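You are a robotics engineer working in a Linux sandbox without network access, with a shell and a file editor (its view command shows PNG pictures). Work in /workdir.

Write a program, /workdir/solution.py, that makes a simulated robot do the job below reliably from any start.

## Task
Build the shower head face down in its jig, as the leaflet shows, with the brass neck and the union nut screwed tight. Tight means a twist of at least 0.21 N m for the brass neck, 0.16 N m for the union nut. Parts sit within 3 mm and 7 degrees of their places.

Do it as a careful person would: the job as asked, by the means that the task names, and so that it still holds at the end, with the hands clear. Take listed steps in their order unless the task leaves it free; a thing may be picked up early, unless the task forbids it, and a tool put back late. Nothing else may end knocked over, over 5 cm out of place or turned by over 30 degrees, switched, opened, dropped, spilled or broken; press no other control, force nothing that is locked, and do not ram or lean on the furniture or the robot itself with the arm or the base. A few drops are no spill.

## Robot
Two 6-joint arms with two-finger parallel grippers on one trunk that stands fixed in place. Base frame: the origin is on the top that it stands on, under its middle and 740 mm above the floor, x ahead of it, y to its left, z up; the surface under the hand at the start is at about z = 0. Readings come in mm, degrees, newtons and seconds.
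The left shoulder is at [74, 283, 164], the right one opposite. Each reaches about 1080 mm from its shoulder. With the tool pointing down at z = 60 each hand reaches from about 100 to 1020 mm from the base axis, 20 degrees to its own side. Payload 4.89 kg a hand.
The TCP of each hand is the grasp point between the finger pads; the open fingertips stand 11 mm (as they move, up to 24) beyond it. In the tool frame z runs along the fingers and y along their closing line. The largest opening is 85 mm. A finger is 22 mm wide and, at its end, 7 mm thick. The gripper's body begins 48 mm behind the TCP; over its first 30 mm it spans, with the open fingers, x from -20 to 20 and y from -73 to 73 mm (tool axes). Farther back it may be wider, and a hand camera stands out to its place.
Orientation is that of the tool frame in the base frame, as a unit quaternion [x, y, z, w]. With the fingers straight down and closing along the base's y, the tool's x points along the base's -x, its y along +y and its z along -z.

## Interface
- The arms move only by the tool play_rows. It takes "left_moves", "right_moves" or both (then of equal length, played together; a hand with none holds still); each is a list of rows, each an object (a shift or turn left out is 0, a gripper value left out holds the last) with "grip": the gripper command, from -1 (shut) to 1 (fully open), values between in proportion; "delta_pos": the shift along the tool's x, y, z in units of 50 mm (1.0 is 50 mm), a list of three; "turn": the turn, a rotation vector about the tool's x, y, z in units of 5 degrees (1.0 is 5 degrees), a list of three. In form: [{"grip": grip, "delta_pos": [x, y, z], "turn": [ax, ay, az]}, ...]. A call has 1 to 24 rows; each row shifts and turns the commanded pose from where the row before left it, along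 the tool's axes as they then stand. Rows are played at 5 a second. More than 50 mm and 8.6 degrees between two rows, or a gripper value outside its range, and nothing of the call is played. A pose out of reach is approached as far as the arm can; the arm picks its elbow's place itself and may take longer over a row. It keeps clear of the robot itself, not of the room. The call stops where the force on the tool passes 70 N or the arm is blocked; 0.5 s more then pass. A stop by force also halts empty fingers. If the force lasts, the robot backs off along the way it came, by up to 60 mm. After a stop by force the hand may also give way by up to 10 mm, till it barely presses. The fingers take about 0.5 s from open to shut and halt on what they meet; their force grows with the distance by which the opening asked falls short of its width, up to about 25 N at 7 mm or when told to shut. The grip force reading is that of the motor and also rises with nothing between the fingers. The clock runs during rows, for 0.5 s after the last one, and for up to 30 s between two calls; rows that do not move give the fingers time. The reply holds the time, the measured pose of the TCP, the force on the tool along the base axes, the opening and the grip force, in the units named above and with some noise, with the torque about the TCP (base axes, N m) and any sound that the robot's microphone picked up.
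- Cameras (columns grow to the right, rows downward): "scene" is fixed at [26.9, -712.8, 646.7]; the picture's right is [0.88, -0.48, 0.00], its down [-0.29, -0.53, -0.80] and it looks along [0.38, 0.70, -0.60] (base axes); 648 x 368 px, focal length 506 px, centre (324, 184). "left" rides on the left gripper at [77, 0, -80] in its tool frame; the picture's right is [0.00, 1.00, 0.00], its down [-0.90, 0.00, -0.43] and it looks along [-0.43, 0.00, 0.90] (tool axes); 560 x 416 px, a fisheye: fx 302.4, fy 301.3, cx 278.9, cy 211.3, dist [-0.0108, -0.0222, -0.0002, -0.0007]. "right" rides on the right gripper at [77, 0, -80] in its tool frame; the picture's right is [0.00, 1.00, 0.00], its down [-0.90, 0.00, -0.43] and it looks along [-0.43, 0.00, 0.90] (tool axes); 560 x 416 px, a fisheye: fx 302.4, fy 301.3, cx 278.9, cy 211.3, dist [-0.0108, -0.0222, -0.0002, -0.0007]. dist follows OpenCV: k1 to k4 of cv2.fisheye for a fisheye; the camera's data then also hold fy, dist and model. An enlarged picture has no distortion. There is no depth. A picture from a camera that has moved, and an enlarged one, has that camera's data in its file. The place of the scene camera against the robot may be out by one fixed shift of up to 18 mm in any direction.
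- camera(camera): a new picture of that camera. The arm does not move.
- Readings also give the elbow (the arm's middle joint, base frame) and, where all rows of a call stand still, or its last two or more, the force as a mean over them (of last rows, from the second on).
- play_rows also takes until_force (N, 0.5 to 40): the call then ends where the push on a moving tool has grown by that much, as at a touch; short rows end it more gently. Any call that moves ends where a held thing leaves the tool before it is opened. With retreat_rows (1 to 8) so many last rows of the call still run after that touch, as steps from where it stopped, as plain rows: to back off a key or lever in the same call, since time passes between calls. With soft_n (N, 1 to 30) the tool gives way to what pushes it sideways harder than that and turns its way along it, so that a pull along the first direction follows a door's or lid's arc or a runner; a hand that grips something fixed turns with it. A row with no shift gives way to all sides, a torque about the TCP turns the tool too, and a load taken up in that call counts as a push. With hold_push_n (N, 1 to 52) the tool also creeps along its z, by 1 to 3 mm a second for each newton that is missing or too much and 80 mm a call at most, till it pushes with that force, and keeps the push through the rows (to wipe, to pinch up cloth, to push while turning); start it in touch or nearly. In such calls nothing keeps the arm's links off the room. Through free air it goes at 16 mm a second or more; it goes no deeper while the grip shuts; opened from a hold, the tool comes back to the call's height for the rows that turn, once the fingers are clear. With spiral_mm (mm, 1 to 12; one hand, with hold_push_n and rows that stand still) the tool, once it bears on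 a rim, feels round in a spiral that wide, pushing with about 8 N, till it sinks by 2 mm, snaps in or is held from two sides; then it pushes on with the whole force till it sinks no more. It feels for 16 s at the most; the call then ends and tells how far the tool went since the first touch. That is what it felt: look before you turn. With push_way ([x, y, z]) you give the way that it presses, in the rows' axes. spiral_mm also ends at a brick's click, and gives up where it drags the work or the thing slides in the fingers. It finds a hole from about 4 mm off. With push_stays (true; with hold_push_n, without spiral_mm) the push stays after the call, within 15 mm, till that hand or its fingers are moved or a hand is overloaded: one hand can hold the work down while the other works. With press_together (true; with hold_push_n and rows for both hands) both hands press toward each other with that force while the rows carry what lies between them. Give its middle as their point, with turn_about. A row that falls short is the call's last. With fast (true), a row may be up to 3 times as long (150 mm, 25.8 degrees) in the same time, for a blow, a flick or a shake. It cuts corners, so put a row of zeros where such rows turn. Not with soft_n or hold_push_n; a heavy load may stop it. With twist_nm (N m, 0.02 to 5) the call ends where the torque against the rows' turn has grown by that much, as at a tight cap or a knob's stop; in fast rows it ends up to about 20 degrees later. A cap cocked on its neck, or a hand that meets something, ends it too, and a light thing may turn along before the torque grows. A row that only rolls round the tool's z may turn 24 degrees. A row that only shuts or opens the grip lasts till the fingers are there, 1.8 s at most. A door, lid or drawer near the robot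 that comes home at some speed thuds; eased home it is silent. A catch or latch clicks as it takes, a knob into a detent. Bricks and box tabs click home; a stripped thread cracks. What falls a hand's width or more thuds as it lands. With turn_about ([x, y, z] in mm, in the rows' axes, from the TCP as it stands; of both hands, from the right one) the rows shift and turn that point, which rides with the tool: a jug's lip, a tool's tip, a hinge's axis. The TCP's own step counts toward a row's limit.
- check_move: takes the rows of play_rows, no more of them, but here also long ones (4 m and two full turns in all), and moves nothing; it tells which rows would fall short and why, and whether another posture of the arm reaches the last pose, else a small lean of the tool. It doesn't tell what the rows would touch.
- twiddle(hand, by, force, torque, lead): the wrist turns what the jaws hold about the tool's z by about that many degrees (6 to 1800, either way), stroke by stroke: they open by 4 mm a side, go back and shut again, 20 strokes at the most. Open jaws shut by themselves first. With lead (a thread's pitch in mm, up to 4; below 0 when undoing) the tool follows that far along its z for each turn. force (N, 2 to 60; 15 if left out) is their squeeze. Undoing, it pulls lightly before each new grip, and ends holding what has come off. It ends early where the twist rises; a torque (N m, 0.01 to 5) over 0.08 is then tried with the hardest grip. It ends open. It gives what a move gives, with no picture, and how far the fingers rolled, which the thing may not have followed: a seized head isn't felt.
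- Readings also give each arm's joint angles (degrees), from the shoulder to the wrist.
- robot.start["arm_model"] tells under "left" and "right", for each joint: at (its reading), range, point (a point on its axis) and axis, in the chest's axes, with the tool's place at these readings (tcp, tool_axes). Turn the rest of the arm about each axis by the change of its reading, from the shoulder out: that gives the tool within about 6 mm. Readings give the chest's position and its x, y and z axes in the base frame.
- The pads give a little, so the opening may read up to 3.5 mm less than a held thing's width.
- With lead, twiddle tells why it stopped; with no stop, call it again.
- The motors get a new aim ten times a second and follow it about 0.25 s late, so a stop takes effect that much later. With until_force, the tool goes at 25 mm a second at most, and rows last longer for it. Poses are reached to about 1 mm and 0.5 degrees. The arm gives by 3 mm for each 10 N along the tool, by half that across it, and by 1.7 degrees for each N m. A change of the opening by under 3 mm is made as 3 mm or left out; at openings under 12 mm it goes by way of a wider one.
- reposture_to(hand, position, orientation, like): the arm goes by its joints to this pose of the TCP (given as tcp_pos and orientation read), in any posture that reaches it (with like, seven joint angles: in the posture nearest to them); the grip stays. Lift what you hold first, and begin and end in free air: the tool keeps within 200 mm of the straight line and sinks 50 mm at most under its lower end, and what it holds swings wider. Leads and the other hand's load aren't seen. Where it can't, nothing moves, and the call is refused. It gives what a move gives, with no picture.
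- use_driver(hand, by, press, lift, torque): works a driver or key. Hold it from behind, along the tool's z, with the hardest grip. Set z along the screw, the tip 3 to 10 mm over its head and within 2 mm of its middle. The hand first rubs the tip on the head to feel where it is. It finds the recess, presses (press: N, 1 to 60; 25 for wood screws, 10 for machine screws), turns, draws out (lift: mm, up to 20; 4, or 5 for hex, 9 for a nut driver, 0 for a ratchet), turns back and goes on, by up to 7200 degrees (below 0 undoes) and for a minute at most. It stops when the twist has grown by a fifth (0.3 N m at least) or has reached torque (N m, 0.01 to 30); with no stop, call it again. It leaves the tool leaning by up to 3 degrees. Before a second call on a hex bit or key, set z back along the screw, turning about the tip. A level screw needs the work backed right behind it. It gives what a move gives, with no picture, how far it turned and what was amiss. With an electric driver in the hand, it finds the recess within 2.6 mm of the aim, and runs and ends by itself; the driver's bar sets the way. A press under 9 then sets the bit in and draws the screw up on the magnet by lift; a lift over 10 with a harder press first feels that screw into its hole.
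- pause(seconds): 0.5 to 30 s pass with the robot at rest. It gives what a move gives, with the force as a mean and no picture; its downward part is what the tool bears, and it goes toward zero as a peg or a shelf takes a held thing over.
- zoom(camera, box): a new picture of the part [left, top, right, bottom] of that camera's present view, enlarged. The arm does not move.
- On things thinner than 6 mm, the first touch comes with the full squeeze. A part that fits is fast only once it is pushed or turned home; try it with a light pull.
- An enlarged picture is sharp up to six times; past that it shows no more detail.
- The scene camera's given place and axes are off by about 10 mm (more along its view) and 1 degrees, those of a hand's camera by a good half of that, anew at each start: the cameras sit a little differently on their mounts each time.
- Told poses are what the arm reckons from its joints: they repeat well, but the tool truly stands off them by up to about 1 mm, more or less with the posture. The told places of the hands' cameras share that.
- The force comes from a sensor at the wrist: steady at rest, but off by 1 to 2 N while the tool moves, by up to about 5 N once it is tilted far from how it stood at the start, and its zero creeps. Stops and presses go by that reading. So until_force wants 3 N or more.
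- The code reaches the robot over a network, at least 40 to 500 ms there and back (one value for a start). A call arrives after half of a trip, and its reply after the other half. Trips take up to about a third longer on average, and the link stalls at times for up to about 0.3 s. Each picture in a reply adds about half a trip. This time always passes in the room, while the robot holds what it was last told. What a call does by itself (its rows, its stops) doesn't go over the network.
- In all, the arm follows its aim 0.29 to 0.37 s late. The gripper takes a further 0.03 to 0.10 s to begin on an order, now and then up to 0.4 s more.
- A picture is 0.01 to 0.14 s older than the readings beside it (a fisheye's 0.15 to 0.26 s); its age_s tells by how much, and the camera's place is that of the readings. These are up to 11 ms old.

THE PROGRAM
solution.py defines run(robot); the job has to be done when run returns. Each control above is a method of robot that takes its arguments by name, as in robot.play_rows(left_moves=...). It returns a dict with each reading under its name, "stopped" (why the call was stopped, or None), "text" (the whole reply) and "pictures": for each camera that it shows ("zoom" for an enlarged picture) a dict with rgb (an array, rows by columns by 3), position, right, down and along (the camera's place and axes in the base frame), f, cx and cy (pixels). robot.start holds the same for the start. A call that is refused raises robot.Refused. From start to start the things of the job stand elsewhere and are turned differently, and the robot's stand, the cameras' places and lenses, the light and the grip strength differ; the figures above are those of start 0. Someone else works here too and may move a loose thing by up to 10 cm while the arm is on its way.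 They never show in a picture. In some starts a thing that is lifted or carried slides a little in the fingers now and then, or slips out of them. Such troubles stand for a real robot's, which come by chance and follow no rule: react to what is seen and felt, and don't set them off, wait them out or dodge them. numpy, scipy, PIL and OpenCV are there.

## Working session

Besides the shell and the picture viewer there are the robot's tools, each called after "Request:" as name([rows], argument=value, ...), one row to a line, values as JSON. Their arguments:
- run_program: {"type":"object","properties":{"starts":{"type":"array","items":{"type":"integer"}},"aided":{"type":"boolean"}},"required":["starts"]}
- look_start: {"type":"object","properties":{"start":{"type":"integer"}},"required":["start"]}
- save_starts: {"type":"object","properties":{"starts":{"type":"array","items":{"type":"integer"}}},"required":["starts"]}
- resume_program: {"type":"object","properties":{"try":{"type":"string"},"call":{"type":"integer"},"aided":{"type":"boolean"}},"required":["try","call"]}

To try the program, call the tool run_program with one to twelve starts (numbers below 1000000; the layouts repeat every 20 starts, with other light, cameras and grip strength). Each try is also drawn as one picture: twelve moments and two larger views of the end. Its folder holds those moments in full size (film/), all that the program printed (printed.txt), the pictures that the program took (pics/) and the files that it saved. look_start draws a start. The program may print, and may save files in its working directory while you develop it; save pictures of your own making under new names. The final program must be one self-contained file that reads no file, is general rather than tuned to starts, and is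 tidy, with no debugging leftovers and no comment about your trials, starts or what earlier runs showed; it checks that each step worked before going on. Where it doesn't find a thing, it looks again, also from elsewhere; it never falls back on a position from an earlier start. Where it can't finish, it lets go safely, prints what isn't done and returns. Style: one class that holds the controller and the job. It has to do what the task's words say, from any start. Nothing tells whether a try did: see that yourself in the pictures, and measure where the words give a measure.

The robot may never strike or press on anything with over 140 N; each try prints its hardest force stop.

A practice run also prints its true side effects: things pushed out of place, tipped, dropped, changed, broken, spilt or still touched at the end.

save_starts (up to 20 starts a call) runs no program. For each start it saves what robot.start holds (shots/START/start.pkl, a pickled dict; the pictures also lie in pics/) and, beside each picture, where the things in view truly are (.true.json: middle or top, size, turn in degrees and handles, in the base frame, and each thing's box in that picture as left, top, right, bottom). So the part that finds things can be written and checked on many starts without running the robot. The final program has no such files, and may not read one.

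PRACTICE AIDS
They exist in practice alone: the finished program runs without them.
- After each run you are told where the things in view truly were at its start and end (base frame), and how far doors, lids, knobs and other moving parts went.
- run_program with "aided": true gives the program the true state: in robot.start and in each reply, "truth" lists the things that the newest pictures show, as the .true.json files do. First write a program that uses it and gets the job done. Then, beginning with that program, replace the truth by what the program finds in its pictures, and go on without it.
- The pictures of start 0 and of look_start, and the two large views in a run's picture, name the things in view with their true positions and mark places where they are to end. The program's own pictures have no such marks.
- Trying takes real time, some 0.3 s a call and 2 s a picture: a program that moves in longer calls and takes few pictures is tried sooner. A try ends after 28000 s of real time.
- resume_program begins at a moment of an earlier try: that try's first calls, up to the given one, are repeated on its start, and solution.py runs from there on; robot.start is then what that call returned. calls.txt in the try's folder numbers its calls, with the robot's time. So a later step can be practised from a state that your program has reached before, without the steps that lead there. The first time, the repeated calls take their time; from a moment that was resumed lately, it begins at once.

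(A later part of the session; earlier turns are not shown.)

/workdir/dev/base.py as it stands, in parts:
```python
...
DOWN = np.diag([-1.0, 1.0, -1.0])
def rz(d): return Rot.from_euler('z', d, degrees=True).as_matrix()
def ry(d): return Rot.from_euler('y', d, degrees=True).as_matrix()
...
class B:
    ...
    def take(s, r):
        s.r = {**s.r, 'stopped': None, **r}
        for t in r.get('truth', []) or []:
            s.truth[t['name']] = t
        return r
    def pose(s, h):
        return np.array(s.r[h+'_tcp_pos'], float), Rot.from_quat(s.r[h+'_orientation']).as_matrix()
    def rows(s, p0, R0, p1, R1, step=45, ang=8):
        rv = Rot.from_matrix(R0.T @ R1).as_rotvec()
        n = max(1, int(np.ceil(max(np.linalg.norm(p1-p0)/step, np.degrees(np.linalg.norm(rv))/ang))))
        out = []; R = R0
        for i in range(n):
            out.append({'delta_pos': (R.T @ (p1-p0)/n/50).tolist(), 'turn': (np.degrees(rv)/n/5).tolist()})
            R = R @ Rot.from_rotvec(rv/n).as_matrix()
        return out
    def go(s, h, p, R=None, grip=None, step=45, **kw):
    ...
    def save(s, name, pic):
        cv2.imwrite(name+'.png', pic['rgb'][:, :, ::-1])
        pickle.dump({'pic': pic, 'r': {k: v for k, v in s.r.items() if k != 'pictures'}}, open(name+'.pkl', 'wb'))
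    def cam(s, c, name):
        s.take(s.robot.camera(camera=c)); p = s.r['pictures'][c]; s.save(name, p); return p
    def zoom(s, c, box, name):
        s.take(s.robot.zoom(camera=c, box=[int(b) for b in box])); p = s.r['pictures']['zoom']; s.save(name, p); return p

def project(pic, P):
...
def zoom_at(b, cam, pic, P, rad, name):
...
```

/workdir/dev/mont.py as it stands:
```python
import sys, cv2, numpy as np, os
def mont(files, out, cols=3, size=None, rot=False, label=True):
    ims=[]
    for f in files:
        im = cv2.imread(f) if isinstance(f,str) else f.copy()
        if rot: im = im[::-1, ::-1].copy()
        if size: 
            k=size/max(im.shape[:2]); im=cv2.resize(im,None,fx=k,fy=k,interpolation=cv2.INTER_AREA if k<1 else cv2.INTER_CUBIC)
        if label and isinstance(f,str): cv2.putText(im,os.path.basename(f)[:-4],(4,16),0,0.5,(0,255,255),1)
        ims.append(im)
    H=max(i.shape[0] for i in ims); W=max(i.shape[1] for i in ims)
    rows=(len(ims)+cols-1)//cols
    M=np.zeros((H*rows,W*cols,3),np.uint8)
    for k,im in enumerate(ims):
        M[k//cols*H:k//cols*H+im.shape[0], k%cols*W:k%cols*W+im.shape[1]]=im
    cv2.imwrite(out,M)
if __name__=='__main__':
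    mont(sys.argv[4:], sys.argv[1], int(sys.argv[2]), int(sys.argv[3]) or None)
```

View /workdir/tmp/m.png

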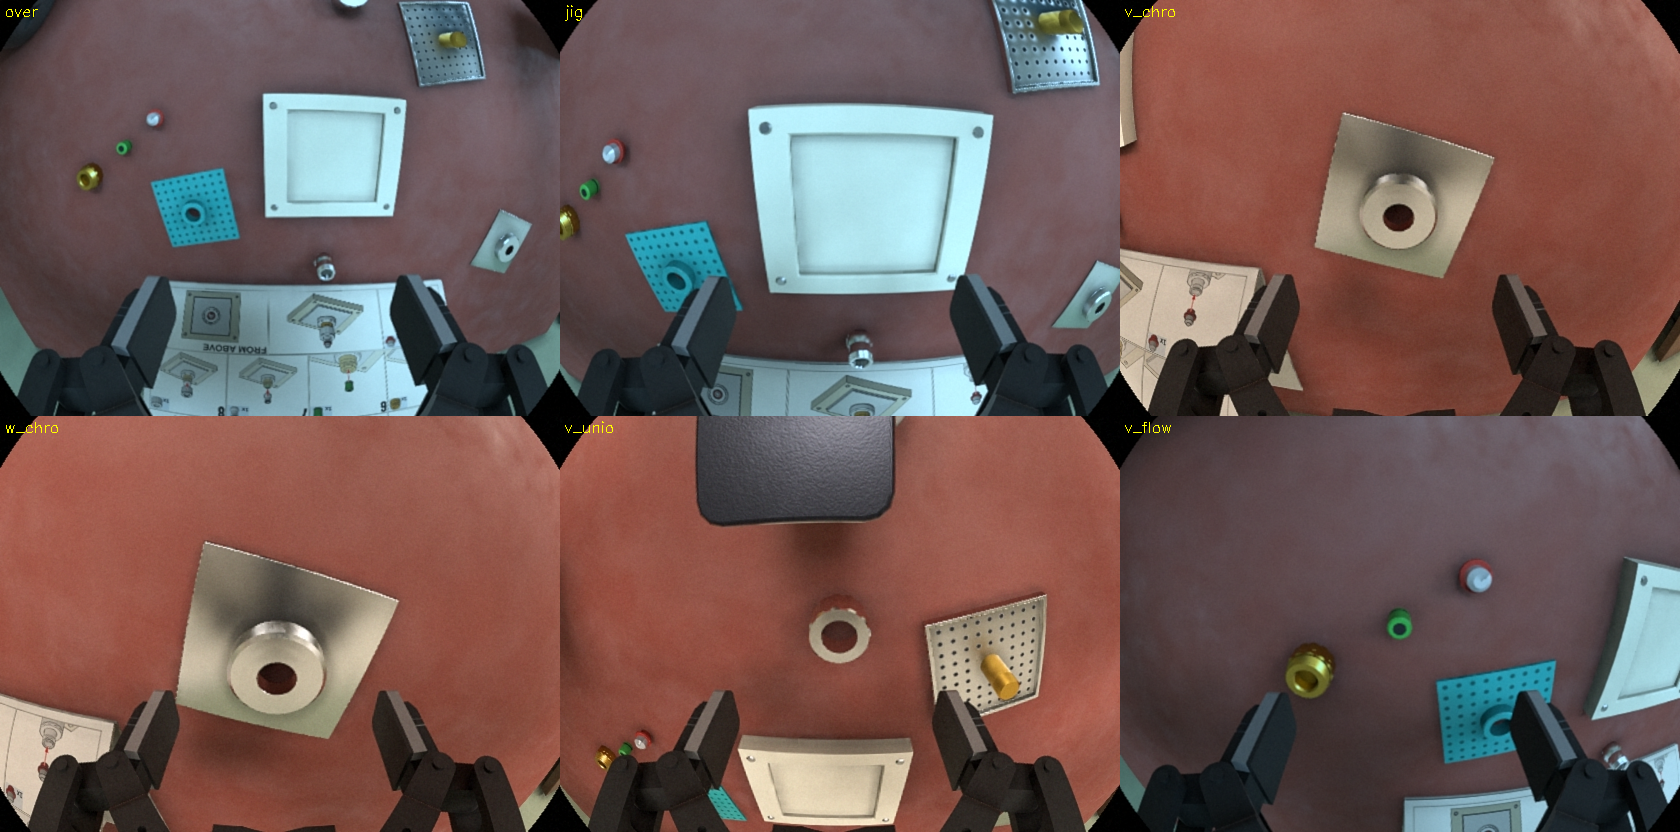

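View /workdir/runs/004_start0/film.png

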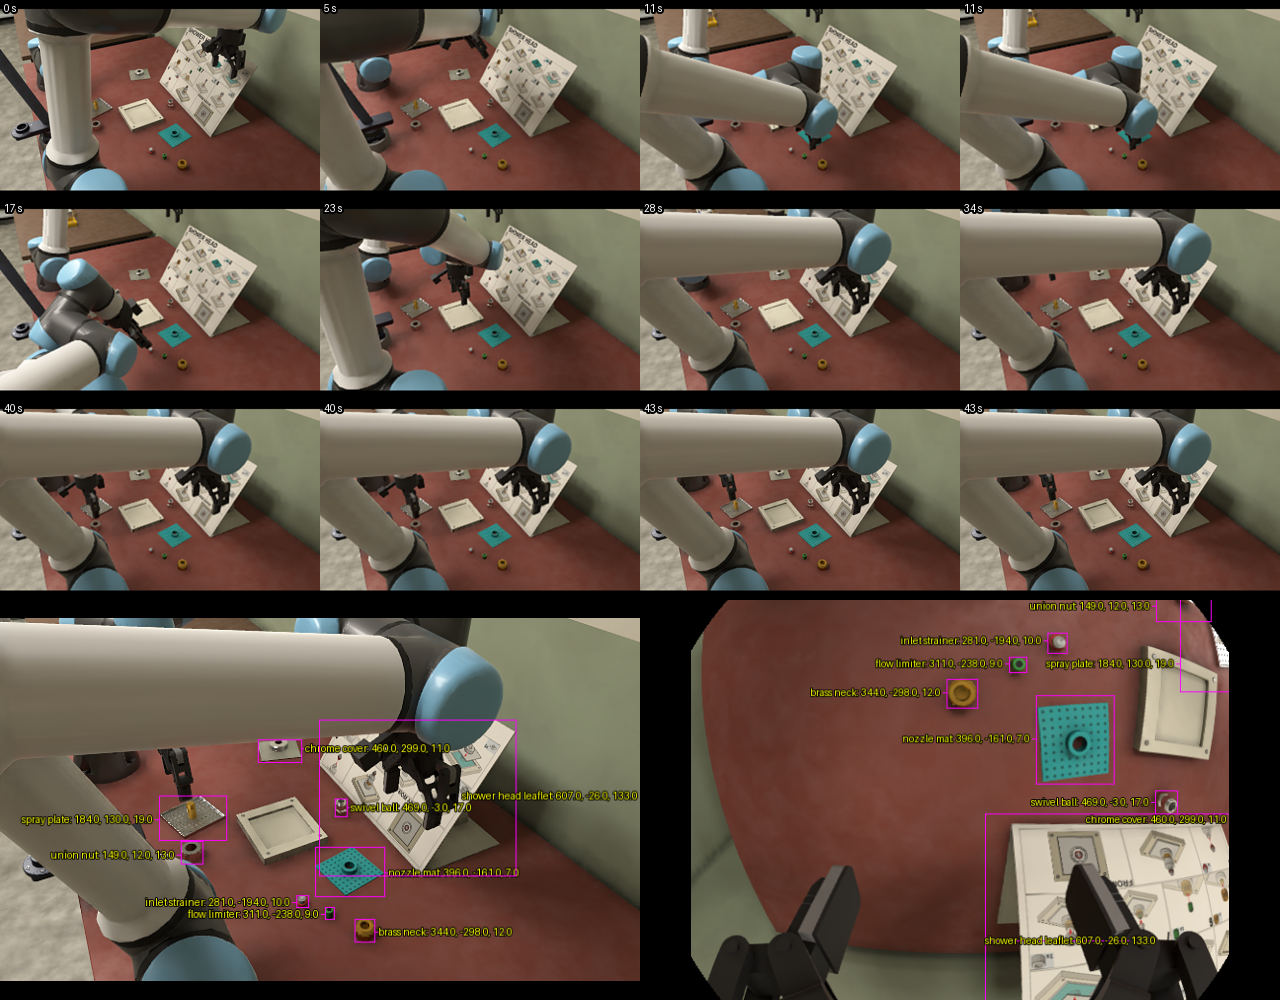

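```bash
cd /workdir
cat > dev/e3.py <<'EOF'
def run(robot):
    b = B(robot)
    J = np.array([316., -4, 15])
    for h in ['right', 'left']:
        s = 1 if h == 'left' else -1
        p0, _ = b.pose(h)
        b.go(h, [p0[0], p0[1], 330], DOWN)
        b.go(h, [350, s*150, 330], DOWN)
        for i, (yaw, z, dx, dy, tilt) in enumerate([(0,200,0,0,0),(0,110,0,0,0),(60,110,0,0,0),(120,110,0,0,0),(60,180,30,30,0),(-60,110,0,0,0),(-110,110,0,0,0),(-30,130,-40,0,20),(0,130,-50,0,0)]):
            yaw = yaw*s
            R = rz(yaw) @ ry(tilt) @ DOWN
            b.go(h, [J[0]+dx, J[1]+dy, z], R)
            p = b.cam(h, f'{h}_f{i}')
            zoom_at(b, h, p, J, 95, f'{h}_z{i}')
        if h == 'right':
            tgt = np.array([316., -4, 100])
            for k in range(5):
                b.go(h, tgt, DOWN)
            for k in range(3):
                b.take(robot.play_rows(right_moves=[{}])); print('zero', b.r['right_tcp_pos'], b.r['right_orientation'])
            for k in range(8):
                b.take(robot.play_rows(right_moves=[{'delta_pos':[0,0.3/50,0]}])); print('y+.3', b.r['right_tcp_pos'], b.r['right_orientation'])
            for k in range(6):
                b.take(robot.play_rows(right_moves=[{'delta_pos':[0,0,5/50]}])); print('z5', b.r['right_tcp_pos'], b.r['right_orientation'])
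            for k in range(3):
                b.take(robot.pause(seconds=1)); print('pause', b.r['right_tcp_pos'], b.r['right_orientation'])
            b.go(h, tgt, DOWN)
            for g in [0.5, 0, -0.3, -0.6, -0.8, -1, 1]:
                b.take(robot.play_rows(right_moves=[{'grip':g}])); print('grip', g, b.r['right_width'], b.r['right_grip_force'], b.r['right_tcp_pos'], b.r['t'])
                b.cam(h, f'grip{g}')
            r = robot.check_move(right_moves=b.rows(*b.pose(h), np.array([200,-400,20.]), DOWN, 45)); print(r)
            r = robot.check_move(right_moves=b.rows(*b.pose(h), np.array([215,382,20.]), DOWN, 45)); print(r)
            r = robot.check_move(right_moves=b.rows(*b.pose(h), np.array([74,47,20.]), DOWN, 45)); print(r)
        b.go(h, [350, s*50, 250], DOWN)
        b.go(h, [400, s*400, 250], DOWN)
EOF
cat dev/base.py dev/e3.py > solution.py
```

```text
(no output)
```

Request:
run_program(starts=[0], aided=true)

```text
start 0: the program ran to its end; ended at 89 s after 105 calls; force stops 0; side effects: none; picture: runs/005_start0/film.png
truly, at the start (base frame, mm): spray plate middle [184.0, 130.0, 19.0], turned 105.0 degrees; nozzle mat middle [396.0, -161.0, 7.0], turned 99.0 degrees; chrome cover middle [460.0, 299.0, 11.0], turned 74.0 degrees; flow limiter middle [311.0, -238.0, 9.0], turned 122.0 degrees; swivel ball middle [469.0, -3.0, 17.0], turned 51.0 degrees; inlet strainer middle [281.0, -194.0, 10.0], turned -147.0 degrees; brass neck middle [344.0, -298.0, 12.0], turned 4.0 degrees; union nut middle [149.0, 12.0, 13.0], turned 142.0 degrees; shower head leaflet middle [607.0, -26.0, 133.0], turned -91.0 degrees
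truly, at the end (base frame, mm): spray plate middle [184.0, 130.0, 19.0], turned 105.0 degrees; nozzle mat middle [396.0, -161.0, 7.0], turned 99.0 degrees; chrome cover middle [460.0, 299.0, 11.0], turned 74.0 degrees; flow limiter middle [311.0, -238.0, 9.0], turned 122.0 degrees; swivel ball middle [469.0, -3.0, 17.0], turned 51.0 degrees; inlet strainer middle [281.0, -194.0, 10.0], turned -147.0 degrees; brass neck middle [344.0, -298.0, 12.0], turned 4.0 degrees; union nut middle [149.0, 12.0, 13.0], turned 142.0 degrees
[469.0, -3.0, 17.0], 'size': [25.0, 25.0, 33.0], 'yaw': 51.0, 'tilt': 0, 'foot_top_z': [0.0, 33.0]}, {'name': 'inlet strainer', 'centre': [281.0, -194.0, 10.0], 'size': [20.0, 20.0, 20.0], 'yaw': -147.0, 'tilt': 0, 'foot_top_z': [0.0, 20.0]}, {'name': 'brass neck', 'centre': [344.0, -298.0, 12.0], 'size': [32.0, 32.0, 23.0], 'yaw': 4.0, 'tilt': 0, 'foot_top_z': [0.0, 23.0]}, {'name': 'union nut', 'centre': [149.0, 12.0, 13.0], 'size': [38.0, 38.0, 25.0], 'yaw': 142.0, 'tilt': 0, 'foot_top_z': [0.0, 25.0]}, {'name': 'shower head leaflet', 'centre': [607.0, -26.0, 133.0], 'size': [420.0, 193.0, 265.0], 'yaw': -91.0, 'tilt': 0, 'foot_top_z': [0.0, 265.0]}], 'pictures': {}}
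go right [350 -50 250] err [0.5 0.9 0.8] ang 0.16 [35.4, -3.9, 0.0, 108.0, 104.2, 90.0, 35.4] [0.0, 0.1, -0.3] t 58.4
go right [ 400 -400  250] err [0.3 0.  0.3] ang 0.16 [-19.8, -24.1, 0.0, 122.8, 98.6, 89.9, -19.9] [-0.3, 0.0, 0.0] t 60.6
go left [674.3 346.1 330. ] err [-0.6  0.   0.6] ang 0.16 [-5.6, 15.2, 0.0, 75.0, 90.2, 90.1, -5.7] [0.0, 0.2, 0.1] t 61.7
go left [350 150 330] err [ 0.4 -0.8 -0.2] ang 0.16 [23.2, -16.2, 0.0, 106.3, 90.2, 90.0, 23.2] [0.2, 0.1, 0.1] t 64.3
go left [316.  -4. 200.] err [ 0.3 -0.5 -0.2] ang 0.11 [43.2, 1.9, 0.0, 110.1, 111.9, 90.1, 43.2] [0.2, -0.3, 0.1] t 65.9
go left [316.  -4. 110.] err [-0.1  0.2  0.5] ang 0.11 [43.1, 8.2, 0.0, 118.2, 126.4, 89.9, 43.1] [0.7, 0.3, 0.5] t 67.2
go left [316.  -4. 110.] err [-0.1  0.2 -0.6] ang 0.28 [43.3, 8.3, 0.0, 118.2, 126.6, 90.2, 103.4] [0.1, -0.1, 0.2] t 69.6
go left [316.  -4. 110.] err [ 0.1  0.4 -0.1] ang 0.28 [43.1, 8.2, 0.0, 118.2, 126.5, 89.9, 163.3] [0.8, 0.0, -0.1] t 72.0
go left [346.  26. 180.] err [0.6 0.1 0.3] ang 0.48 [37.8, 1.7, 0.0, 113.4, 115.2, 89.7, 97.4] [0.1, 0.0, -0.4] t 74.5
go left [316.  -4. 110.] err [ 0.2  0.2 -0.4] ang 0.52 [43.1, 8.5, 0.0, 117.8, 125.8, 89.9, -16.6] [0.1, 0.1, 0.3] t 78.3
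go left [316.  -4. 110.] err [0.3 0.2 0.6] ang 0.33 [43.2, 8.1, 0.0, 118.3, 126.7, 90.1, -67.0] [0.6, 0.4, 0.1] t 80.5
go left [276.  -4. 130.] err [-0.1 -0.1  0.2] ang 0.53 [44.2, 12.6, 0.0, 106.1, 99.2, 85.5, 13.8] [-1.1, -0.2, -0.9] t 83.6
go left [266.  -4. 130.] err [ 0.2 -0.5  0.2] ang 0.28 [47.5, 3.3, 0.0, 120.1, 123.5, 89.8, 47.3] [0.1, -0.1, -0.3] t 85.4
go left [350  50 250] err [-0.2  0.6  0.4] ang 0.43 [35.1, -4.1, 0.0, 108.3, 104.2, 89.7, 35.0] [0.4, -0.2, 0.0] t 87.0
go left [400 400 250] err [-2.9  0.2  1.7] ang 0.34 [-19.9, -24.7, 0.0, 123.0, 98.4, 90.1, -19.8] [0.1, -0.4, 0.0] t 89.3
```

```bash
cd /workdir; cat runs/005_start0/printed.txt | cut -c1-900
```

```text
go right [ 567.2 -176.5  330. ] err [ 0.   0.  -0.1] ang 0.00 [11.9, 7.4, 0.0, 84.6, 92.0, 90.0, 11.9] [-0.1, 0.6, -0.5] t 1.1
go right [ 350 -150  330] err [ 0.1  0.  -0.1] ang 0.00 [23.2, -16.3, 0.0, 106.3, 90.0, 90.0, 23.2] [-0.1, 0.1, 0.2] t 2.9
go right [316.  -4. 200.] err [ 0.3  0.5 -0.2] ang 0.26 [42.5, 1.0, 0.0, 110.9, 111.7, 90.1, 42.5] [0.0, 0.4, 0.1] t 4.5
go right [316.  -4. 110.] err [ 0.2  0.  -0.2] ang 0.23 [42.3, 7.3, 0.0, 119.3, 126.8, 89.8, 42.3] [0.2, 0.2, 0.0] t 5.7
go right [316.  -4. 110.] err [ 0.3 -0.1 -0.2] ang 0.32 [42.5, 7.4, 0.0, 119.3, 127.0, 90.2, 102.5] [-0.4, 0.3, -0.3] t 8.2
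go right [316.  -4. 110.] err [ 0.5  0.  -0.3] ang 0.25 [42.4, 7.5, 0.0, 119.1, 126.6, 90.0, 162.6] [-0.2, 0.5, 0.2] t 10.6
go right [346.  26. 180.] err [0.2 0.2 0.1] ang 0.43 [42.7, 7.6, 0.0, 107.0, 114.7, 90.0, 102.3] [-0.5, 0.0, 0.1] t 13.1
go right [316.  -4. 110.] err [-1.1  0.5  0. ] ang 0.27 [42.7, 7.5, 0.0, 119.0, 126.2, 90.1, -17.2] [0.1, 0.2, 0.5] t 16.9
go right [316.  -4. 110.] err [ 0.   0.2 -0.2] ang 0.17 [42.6, 7.5, 0.0, 119.0, 126.4, 90.2, -67.5] [-0.3, 0.1, -0.3] t 19.2
go right [276.  -4. 130.] err [ 0.2 -0.8  0.3] ang 0.15 [43.4, 11.5, 0.0, 107.4, 99.5, 85.4, 12.7] [0.2, -0.4, -1.5] t 22.2
go right [266.  -4. 130.] err [0.8 0.2 0.2] ang 0.34 [46.7, 2.4, 0.0, 121.0, 123.3, 89.6, 46.8] [0.4, 0.2, -0.6] t 24.0
go right [316.  -4. 100.] err [-0.1  0.3 -0.2] ang 0.11 [42.5, 8.4, 0.0, 119.8, 128.1, 90.1, 42.5] [-0.5, -0.1, 0.2] t 25.3
go right [316.  -4. 100.] err [-0.5  0.4  0. ] ang 0.16 [42.6, 8.4, 0.0, 119.9, 128.3, 90.1, 42.6] [-0.4, 0.2, 0.1] t 26.1
go right [316.  -4. 100.] err [ 0.4 -0.1  0. ] ang 0.16 [42.5, 8.4, 0.0, 119.9, 128.3, 90.1, 42.5] [0.1, 0.1, 0.0] t 27.0
go right [316.  -4. 100.] err [ 0.4 -0.1  0. ] ang 0.51 [42.2, 8.4, 0.0, 119.8, 128.1, 89.6, 42.2] [0.1, 0.1, -0.5] t 27.8
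go right [316.  -4. 100.] err [-0.6  0.4  0.1] ang 0.65 [42.5, 8.2, 0.0, 120.3, 129.0, 90.0, 42.5] [0.1, 0.2, -0.2] t 28.7
zero [315.5, -3.7, 99.9] [0.0, 1.0, 0.004, 0.003]
zero [315.5, -3.7, 99.9] [0.0, 1.0, 0.004, 0.003]
zero [315.5, -3.7, 99.9] [0.0, 1.0, 0.004, 0.003]
y+.3 [315.5, -3.7, 99.9] [0.0, 1.0, 0.004, 0.003]
y+.3 [315.5, -3.7, 99.9] [0.0, 1.0, 0.004, 0.003]
y+.3 [315.5, -3.7, 99.9] [0.0, 1.0, 0.004, 0.003]
y+.3 [315.5, -3.7, 99.9] [0.0, 1.0, 0.004, 0.003]
y+.3 [315.8, -2.8, 99.5] [0.0, 1.0, 0.004, 0.003]
y+.3 [315.0, -2.5, 99.6] [0.0, 1.0, 0.004, 0.003]
y+.3 [315.0, -2.5, 99.6] [0.0, 1.0, 0.004, 0.003]
y+.3 [315.4, -1.7, 99.6] [0.0, 1.0, 0.004, 0.003]
z5 [315.5, -1.8, 95.1] [0.0, 1.0, 0.003, 0.003]
z5 [315.5, -1.5, 90.1] [0.0, 1.0, 0.004, 0.004]
z5 [315.5, -1.6, 84.9] [0.0, 1.0, 0.003, 0.003]
z5 [315.6, -1.3, 79.5] [0.0, 1.0, 0.004, 0.003]
z5 [315.3, -1.9, 75.0] [0.0, 1.0, 0.003, 0.003]
z5 [315.5, -1.6, 69.9] [0.0, 1.0, 0.003, 0.003]
pause [315.4, -1.7, 69.9] [0.0, 1.0, 0.003, 0.003]
pause [315.4, -1.7, 69.9] [0.0, 1.0, 0.003, 0.003]
pause [315.4, -1.7, 69.9] [0.0, 1.0, 0.003, 0.003]
go right [316.  -4. 100.] err [ 0.  -0.5  0.1] ang 0.11 [42.5, 8.3, 0.0, 119.9, 128.3, 90.1, 42.5] [0.2, 0.0, -0.1] t 48.6
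grip 0.5 63.9 0.1 [316.1, -4.5, 99.9] 49.6
grip 0 42.2 0.1 [316.1, -4.5, 99.9] 50.8
grip -0.3 29.9 0.1 [316.0, -4.6, 99.8] 51.9
grip -0.6 17.3 0.1 [316.0, -4.6, 99.8] 53.1
grip -0.8 8.5 0.0 [316.1, -4.6, 99.8] 54.2
grip -1 0.0 18.4 [316.1, -4.6, 99.7] 55.4
grip 1 85.3 0.1 [316.1, -4.6, 99.7] 56.7
{'stopped': None, 'text': "right hand would fall short: row 7, 8, 9, 10 (row 7: the arm would meet the robot's body; short by 9.0 mm and 0.0 degrees; no clear posture reaches the last pose from here; it does with the tool turned by [-21.0, 21.0, 0.0] degrees about the base axes)", 'right hand would fall short': "row 7, 8, 9, 10 (row 7: the arm would meet the robot's body; short by 9.0 mm and 0.0 degrees; no clear posture reaches the last pose from here; it does with the tool turned by [-21.0, 21.0, 0.0] degrees about the base axes)", 'truth': [{'name': 'spray plate', 'centre': [184.0, 130.0, 19.0], 'size': [100.0, 100.0, 38.0], 'yaw': 105.0, 'tilt': 0, 'foot_top_z': [0.0, 39.0]}, {'name': 'nozzle mat', 'centre': [396.0, -161.0, 7.0], 'size': [91.0, 91.0, 14.0], 'yaw': 99.0, 'tilt': 0, 'foot_top_z': [0.0, 14.0]}, {'name': 'chrome cover', 'centre': [460.0, 299.0, 11.0], 'size': [100.0, 100
{'stopped': None, 'text': 'right hand would fall short: row 7, 8, 9, 10 (row 7: the arm would meet the other arm; short by 20.0 mm and 0.0 degrees; no clear posture reaches the last pose from here; it does with the tool turned by [0.0, 15.0, 0.0] degrees about the base axes)', 'right hand would fall short': 'row 7, 8, 9, 10 (row 7: the arm would meet the other arm; short by 20.0 mm and 0.0 degrees; no clear posture reaches the last pose from here; it does with the tool turned by [0.0, 15.0, 0.0] degrees about the base axes)', 'truth': [{'name': 'spray plate', 'centre': [184.0, 130.0, 19.0], 'size':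 [100.0, 100.0, 38.0], 'yaw': 105.0, 'tilt': 0, 'foot_top_z': [0.0, 39.0]}, {'name': 'nozzle mat', 'centre': [396.0, -161.0, 7.0], 'size': [91.0, 91.0, 14.0], 'yaw': 99.0, 'tilt': 0, 'foot_top_z': [0.0, 14.0]}, {'name': 'chrome cover', 'centre': [460.0, 299.0, 11.0], 'size': [100.0, 100.0, 22.0
{'stopped': None, 'text': 'every row is in reach', 'every row is in reach': '', 'truth': [{'name': 'spray plate', 'centre': [184.0, 130.0, 19.0], 'size': [100.0, 100.0, 38.0], 'yaw': 105.0, 'tilt': 0, 'foot_top_z': [0.0, 39.0]}, {'name': 'nozzle mat', 'centre': [396.0, -161.0, 7.0], 'size': [91.0, 91.0, 14.0], 'yaw': 99.0, 'tilt': 0, 'foot_top_z': [0.0, 14.0]}, {'name': 'chrome cover', 'centre': [460.0, 299.0, 11.0], 'size': [100.0, 100.0, 22.0], 'yaw': 74.0, 'tilt': 0, 'foot_top_z': [0.0, 22.0]}, {'name': 'flow limiter', 'centre': [311.0, -238.0, 9.0], 'size': [14.0, 14.0, 17.0], 'yaw': 122.0, 'tilt': 0, 'foot_top_z': [0.0, 17.0]}, {'name': 'swivel ball', 'centre': [469.0, -3.0, 17.0], 'size': [25.0, 25.0, 33.0], 'yaw': 51.0, 'tilt': 0, 'foot_top_z': [0.0, 33.0]}, {'name': 'inlet strainer', 'centre': [281.0, -194.0, 10.0], 'size': [20.0, 20.0, 20.0], 'yaw': -147.0, 'tilt': 0, 'foot_top_
go right [350 -50 250] err [0.5 0.9 0.8] ang 0.16 [35.4, -3.9, 0.0, 108.0, 104.2, 90.0, 35.4] [0.0, 0.1, -0.3] t 58.4
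go right [ 400 -400  250] err [0.3 0.  0.3] ang 0.16 [-19.8, -24.1, 0.0, 122.8, 98.6, 89.9, -19.9] [-0.3, 0.0, 0.0] t 60.6
go left [674.3 346.1 330. ] err [-0.6  0.   0.6] ang 0.16 [-5.6, 15.2, 0.0, 75.0, 90.2, 90.1, -5.7] [0.0, 0.2, 0.1] t 61.7
go left [350 150 330] err [ 0.4 -0.8 -0.2] ang 0.16 [23.2, -16.2, 0.0, 106.3, 90.2, 90.0, 23.2] [0.2, 0.1, 0.1] t 64.3
go left [316.  -4. 200.] err [ 0.3 -0.5 -0.2] ang 0.11 [43.2, 1.9, 0.0, 110.1, 111.9, 90.1, 43.2] [0.2, -0.3, 0.1] t 65.9
go left [316.  -4. 110.] err [-0.1  0.2  0.5] ang 0.11 [43.1, 8.2, 0.0, 118.2, 126.4, 89.9, 43.1] [0.7, 0.3, 0.5] t 67.2
go left [316.  -4. 110.] err [-0.1  0.2 -0.6] ang 0.28 [43.3, 8.3, 0.0, 118.2, 126.6, 90.2, 103.4] [0.1, -0.1, 0.2] t 69.6
go left [316.  -4. 110.] err [ 0.1  0.4 -0.1] ang 0.28 [43.1, 8.2, 0.0, 118.2, 126.5, 89.9, 163.3] [0.8, 0.0, -0.1] t 72.0
go left [346.  26. 180.] err [0.6 0.1 0.3] ang 0.48 [37.8, 1.7, 0.0, 113.4, 115.2, 89.7, 97.4] [0.1, 0.0, -0.4] t 74.5
go left [316.  -4. 110.] err [ 0.2  0.2 -0.4] ang 0.52 [43.1, 8.5, 0.0, 117.8, 125.8, 89.9, -16.6] [0.1, 0.1, 0.3] t 78.3
go left [316.  -4. 110.] err [0.3 0.2 0.6] ang 0.33 [43.2, 8.1, 0.0, 118.3, 126.7, 90.1, -67.0] [0.6, 0.4, 0.1] t 80.5
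go left [276.  -4. 130.] err [-0.1 -0.1  0.2] ang 0.53 [44.2, 12.6, 0.0, 106.1, 99.2, 85.5, 13.8] [-1.1, -0.2, -0.9] t 83.6
go left [266.  -4. 130.] err [ 0.2 -0.5  0.2] ang 0.28 [47.5, 3.3, 0.0, 120.1, 123.5, 89.8, 47.3] [0.1, -0.1, -0.3] t 85.4
go left [350  50 250] err [-0.2  0.6  0.4] ang 0.43 [35.1, -4.1, 0.0, 108.3, 104.2, 89.7, 35.0] [0.4, -0.2, 0.0] t 87.0
go left [400 400 250] err [-2.9  0.2  1.7] ang 0.34 [-19.9, -24.7, 0.0, 123.0, 98.4, 90.1, -19.8] [0.1, -0.4, 0.0] t 89.3
```

```bash
cd /workdir; R=runs/005_start0; python3 dev/mont.py tmp/m.png 3 0 $R/right_z1.png $R/right_z2.png $R/left_z0.png $R/left_z8.png $R/grip-1.png $R/grip-0.6.png
```

```text
(no output)
```

View /workdir/tmp/m.png

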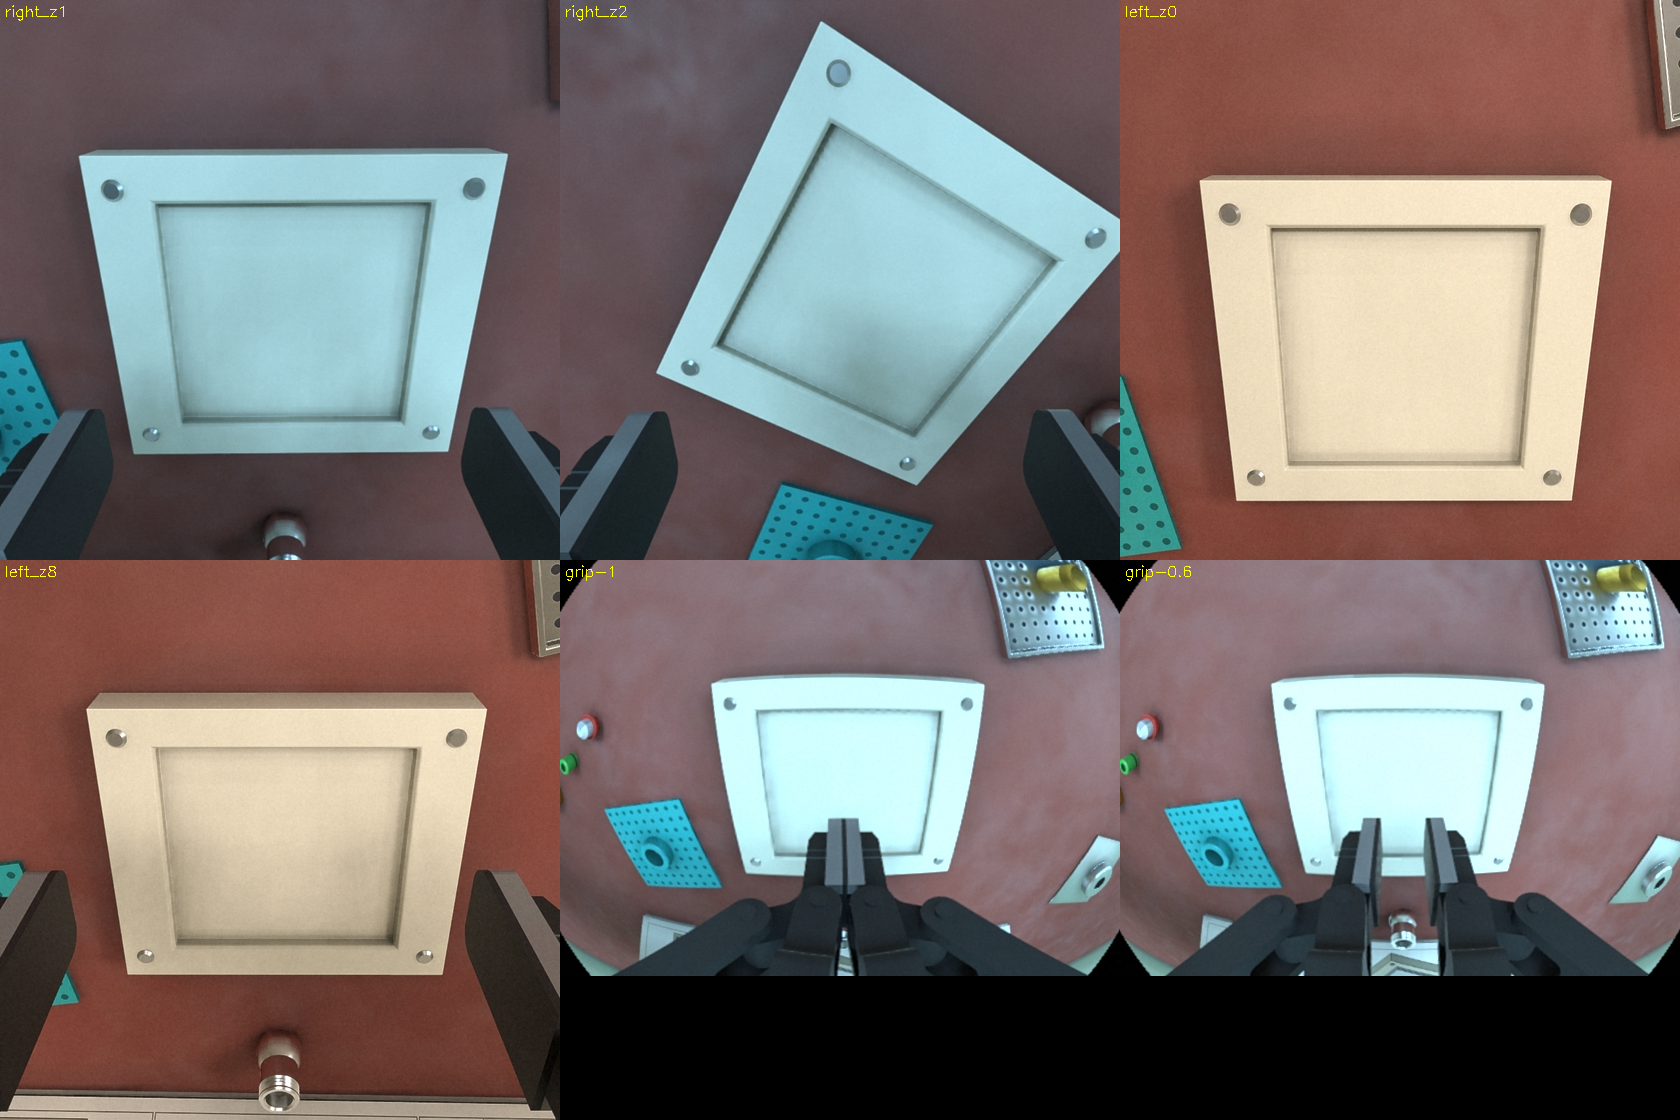

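```bash
cd /workdir; cat > dev/cal1.py <<'EOF'
import sys, glob, pickle
sys.path.insert(0,'dev')
from base import *
from scipy.optimize import least_squares
def corrected(pic, m):
    A = np.array([pic['right'], pic['down'], pic['along']]).T
    U,_,Vt = np.linalg.svd(A); A = U@Vt
    A2 = A @ Rot.from_rotvec(np.radians(m[3:6])).as_matrix()
    q = dict(pic); q['position'] = pic['position'] + A @ m[:3]
    q['right'], q['down'], q['along'] = A2.T
    if len(m)>6: q['f'] = pic['f']*(1+m[6])
    return q
def jig_pts(j, cam, lab=None):
    x,y,yaw,a,h,z0 = j
    P=[];T=[];L=[]
    t=np.linspace(-0.9,0.9,30)
    for k in range(4):
        n=rz(yaw+90*k)[:,0]; u=rz(yaw+90*k)[:,1]
        near = ((cam-[x,y,0])@n > a) if lab is None else lab[k]
        L.append(near)
        P.append(np.array([x,y,z0 if near else z0+h])+n*a+np.outer(t*a,u)); T.append(np.tile(n,(30,1)))
    return np.vstack(P),np.vstack(T),L
def sample(img, q):
    return cv2.remap(img, q[...,0].astype(np.float32), q[...,1].astype(np.float32), cv2.INTER_LINEAR, borderMode=cv2.BORDER_REPLICATE)
def measure(pic, P, N, w):
    g = cv2.GaussianBlur(pic['rgb'][...,1].astype(np.float32),(0,0),0.7)
    p = project(pic,P); tt = project(pic,P+np.cross(N,[0,0,1]))-p; n=np.c_[tt[:,1],-tt[:,0]]; n/=np.linalg.norm(n,axis=1)[:,None]
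    n*=np.sign(np.sum(n*(project(pic,P+N)-p),1))[:,None]
    s=np.arange(-w,w+.1,.25)
    pr=sample(g,p[:,None]+n[:,None]*s[None,:,None])
    d=pr[:,:-4]-pr[:,4:]; i=d.argmax(1)
    # centroid
    idx=np.clip(i[:,None]+np.arange(-6,7),0,d.shape[1]-1); ww=np.maximum(np.take_along_axis(d,idx,1)-0.3*d.max(1)[:,None],0)
    off=(ww*s[2:-2][idx]).sum(1)/np.maximum(ww.sum(1),1e-6)
    H,W=g.shape
    ok=(d.max(1)>8)&(p[:,0]>3)&(p[:,0]<W-4)&(p[:,1]>3)&(p[:,1]<H-4)
    return p+n*off[:,None], n, ok
if __name__=='__main__':
  for h in ['right','left']:
    pics=[pickle.load(open(f,'rb'))['pic'] for f in sorted(glob.glob(f'runs/005_start0/{h}_z*.pkl'))]
    for usef in (0,1):
      x=np.r_[np.zeros(7),312,-4,0,75,18,0]
      for w in (30,20,10,5,3,3):
        M=[]
        for p in pics:
            c=corrected(p,x[:7]); P,N,L=jig_pts(x[7:],c['position']); M.append((L,)+measure(c,P,N,w))
        def res(x,split=False):
            r=[]
            for p,(L,q,n,ok) in zip(pics,M):
                c=corrected(p,x[:7]); P,_,_=jig_pts(x[7:],None,L)
                r.append(np.sum((project(c,P)-q)*n,1)[ok])
            if split: return r
            return np.concatenate(r+[x[:3]/10,x[3:6]/2,[x[6]*(10 if usef else 1e5)],[x[12]*1]])
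        x=least_squares(res,x,loss='soft_l1',f_scale=0.3).x
      print(h,np.round(x,3)); print('  ',[round(float(np.median(np.abs(r))),2) for r in res(x,True)])
EOF
python3 dev/cal1.py
```

```text
right [-1.09800e+00 -8.10000e-01  7.93300e+00  3.59000e-01 -1.64000e-01
  7.90000e-02 -0.00000e+00  3.22886e+02 -1.00000e+00  1.88000e-01
  7.48410e+01  2.59500e+00  1.51200e+01]
   [1.17, 0.32, 0.24, 0.24, 0.41, 0.46, 0.29, 0.12, 0.13]
right [-1.10000e+00 -7.45000e-01  8.15200e+00  3.74000e-01 -1.64000e-01
  7.80000e-02 -1.00000e-03  3.22879e+02 -1.00000e+00  1.90000e-01
  7.48250e+01  3.26900e+00  1.45170e+01]
   [1.1, 0.33, 0.22, 0.24, 0.4, 0.44, 0.3, 0.11, 0.15]
left [ 1.18500e+00 -2.94700e+00 -7.62200e+00  2.68000e-01  1.56000e-01
  7.90000e-02 -0.00000e+00  3.23607e+02  5.20000e-02 -3.00000e-03
  7.53880e+01  1.70160e+01 -1.10000e-02]
   [0.64, 0.41, 0.32, 0.11, 0.29, 0.28, 0.21, 0.2, 0.43]
left [ 1.32600e+00 -2.88100e+00 -5.76300e+00  3.09000e-01  1.16000e-01
  1.35000e-01 -8.00000e-03  3.23547e+02 -1.00000e-03 -6.60000e-02
  7.53170e+01  1.70790e+01  0.00000e+00]
   [0.28, 0.32, 0.4, 0.09, 0.21, 0.24, 0.26, 0.2, 0.47]
```

```bash
cd /workdir; cat > dev/cal2.py <<'EOF'
from cal1 import *
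np.set_printoptions(suppress=True, linewidth=160)
for h in ['right','left']:
    pics=[pickle.load(open(f,'rb'))['pic'] for f in sorted(glob.glob(f'runs/005_start0/{h}_z*.pkl'))]
    n=len(pics)
    for sig,usef,usez in ((1e-3,0,0),(0.2,0,0),(0.2,1,0),(0.2,0,1)):
      x=np.r_[np.zeros(7),323,-1,0,75,17,0,np.zeros(3*n)]
      def cam(p,x,i):
          c=corrected(p,x[:7]); c['position']=c['position']+x[13+3*i:16+3*i]*sig; return c
      for w in (30,20,10,5,3,3):
        M=[]
        for i,p in enumerate(pics):
            c=cam(p,x,i); P,N,L=jig_pts(x[7:13],c['position']); M.append((L,)+measure(c,P,N,w))
        def res(x,split=False):
            r=[]
            for i,(p,(L,q,n,ok)) in enumerate(zip(pics,M)):
                c=cam(p,x,i); P,_,_=jig_pts(x[7:13],None,L)
                r.append(np.sum((project(c,P)-q)*n,1)[ok])
            if split: return r
            return np.concatenate(r+[x[:3]/10,x[3:6]/2,[x[6]*(10 if usef else 1e5)],[x[12]*(0.1 if usez else 1e3)],x[13:]*0.7])
        x=least_squares(res,x,loss='soft_l1',f_scale=0.3 if w>3 else 0.5).x
      print(h,sig,np.round(x[:13],3)); print('  ',[round(float(np.median(np.abs(r))),2) for r in res(x,True)])
      if sig>.1 and not usef and not usez: print(np.round(x[13:].reshape(-1,3).T*sig,2)); np.save(f'tmp/cal_{h}.npy',x[:7])
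EOF
PYTHONPATH=dev python3 dev/cal2.py
```

```text
Traceback (most recent call last):
  File "/workdir/dev/cal2.py", line 1, in <module>
    from cal1 import *
  File "/workdir/dev/cal1.py", line 3, in <module>
    from base import *
  File "/workdir/dev/base.py", line 2, in <module>
    import numpy as np, cv2
ModuleNotFoundError: No module named 'cv2'
```

```bash
cd /workdir; echo $PYTHONPATH; python3 dev/cal2.py
```

```text
right 0.001 [ -0.898  -0.578   7.981   0.4    -0.218   0.091  -0.    322.884  -1.023   0.167  74.72   17.923   0.   ]
   [0.91, 0.29, 0.28, 0.21, 0.44, 0.42, 0.3, 0.15, 0.12]
right 0.2 [ -0.757  -0.071   7.985   0.355  -0.139   0.516   0.    324.105  -0.71   -0.261  75.185  16.636   0.   ]
   [0.06, 0.05, 0.16, 0.08, 0.11, 0.09, 0.11, 0.12, 0.06]
[[  0.14   0.16   0.11  -3.51  -0.01 -11.02  -3.56   0.15   0.04]
 [ -1.07  -0.13   0.88   0.17   1.8    0.09  -0.46  -0.08  -0.03]
 [ -0.39  -0.54  -0.65  16.18   1.05  16.32  16.36  -0.05  -0.48]]
right 0.2 [ -0.742  -0.927   8.611   0.276  -0.118   0.365   0.003 324.168  -0.623  -0.101  75.16   15.332   0.   ]
   [0.05, 0.06, 0.17, 0.06, 0.13, 0.11, 0.07, 0.12, 0.06]
right 0.2 [ -0.786  -0.152   7.193   0.329  -0.081   0.365   0.    323.807  -0.482  -0.093  75.176   0.569  17.152]
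   [0.05, 0.05, 0.17, 0.07, 0.11, 0.11, 0.07, 0.1, 0.06]
left 0.001 [  1.161  -2.863  -7.547   0.28    0.161   0.07   -0.    323.589   0.046   0.005  75.327  17.073  -0.   ]
   [0.67, 0.44, 0.3, 0.15, 0.33, 0.31, 0.24, 0.21, 0.48]
left 0.2 [  1.457  -3.254  -7.086   0.216   0.072   0.02   -0.    323.577   0.017   0.034  75.244  16.83   -0.   ]
   [0.04, 0.05, 0.12, 0.06, 0.08, 0.07, 0.08, 0.08, 0.04]
[[-0.17 -0.06  0.18 -0.05  0.52  0.05 -0.09  0.05 -0.06]
 [ 0.46  0.13  0.04 -0.02 -0.1   0.01 -0.15  0.03 -0.19]
 [-0.06 -0.25  0.18 -0.18 -0.02 -0.17  0.33  0.25  0.06]]
left 0.2 [  1.507  -3.147  -6.768   0.233   0.055  -0.004  -0.002 323.595   0.014   0.052  75.247  16.919  -0.   ]
   [0.05, 0.05, 0.12, 0.07, 0.07, 0.08, 0.1, 0.06, 0.04]
left 0.2 [  1.459  -3.254  -7.086   0.216   0.072   0.02   -0.    323.577   0.018   0.034  75.244  17.463  -0.631]
   [0.04, 0.05, 0.12, 0.06, 0.08, 0.07, 0.08, 0.08, 0.04]
```

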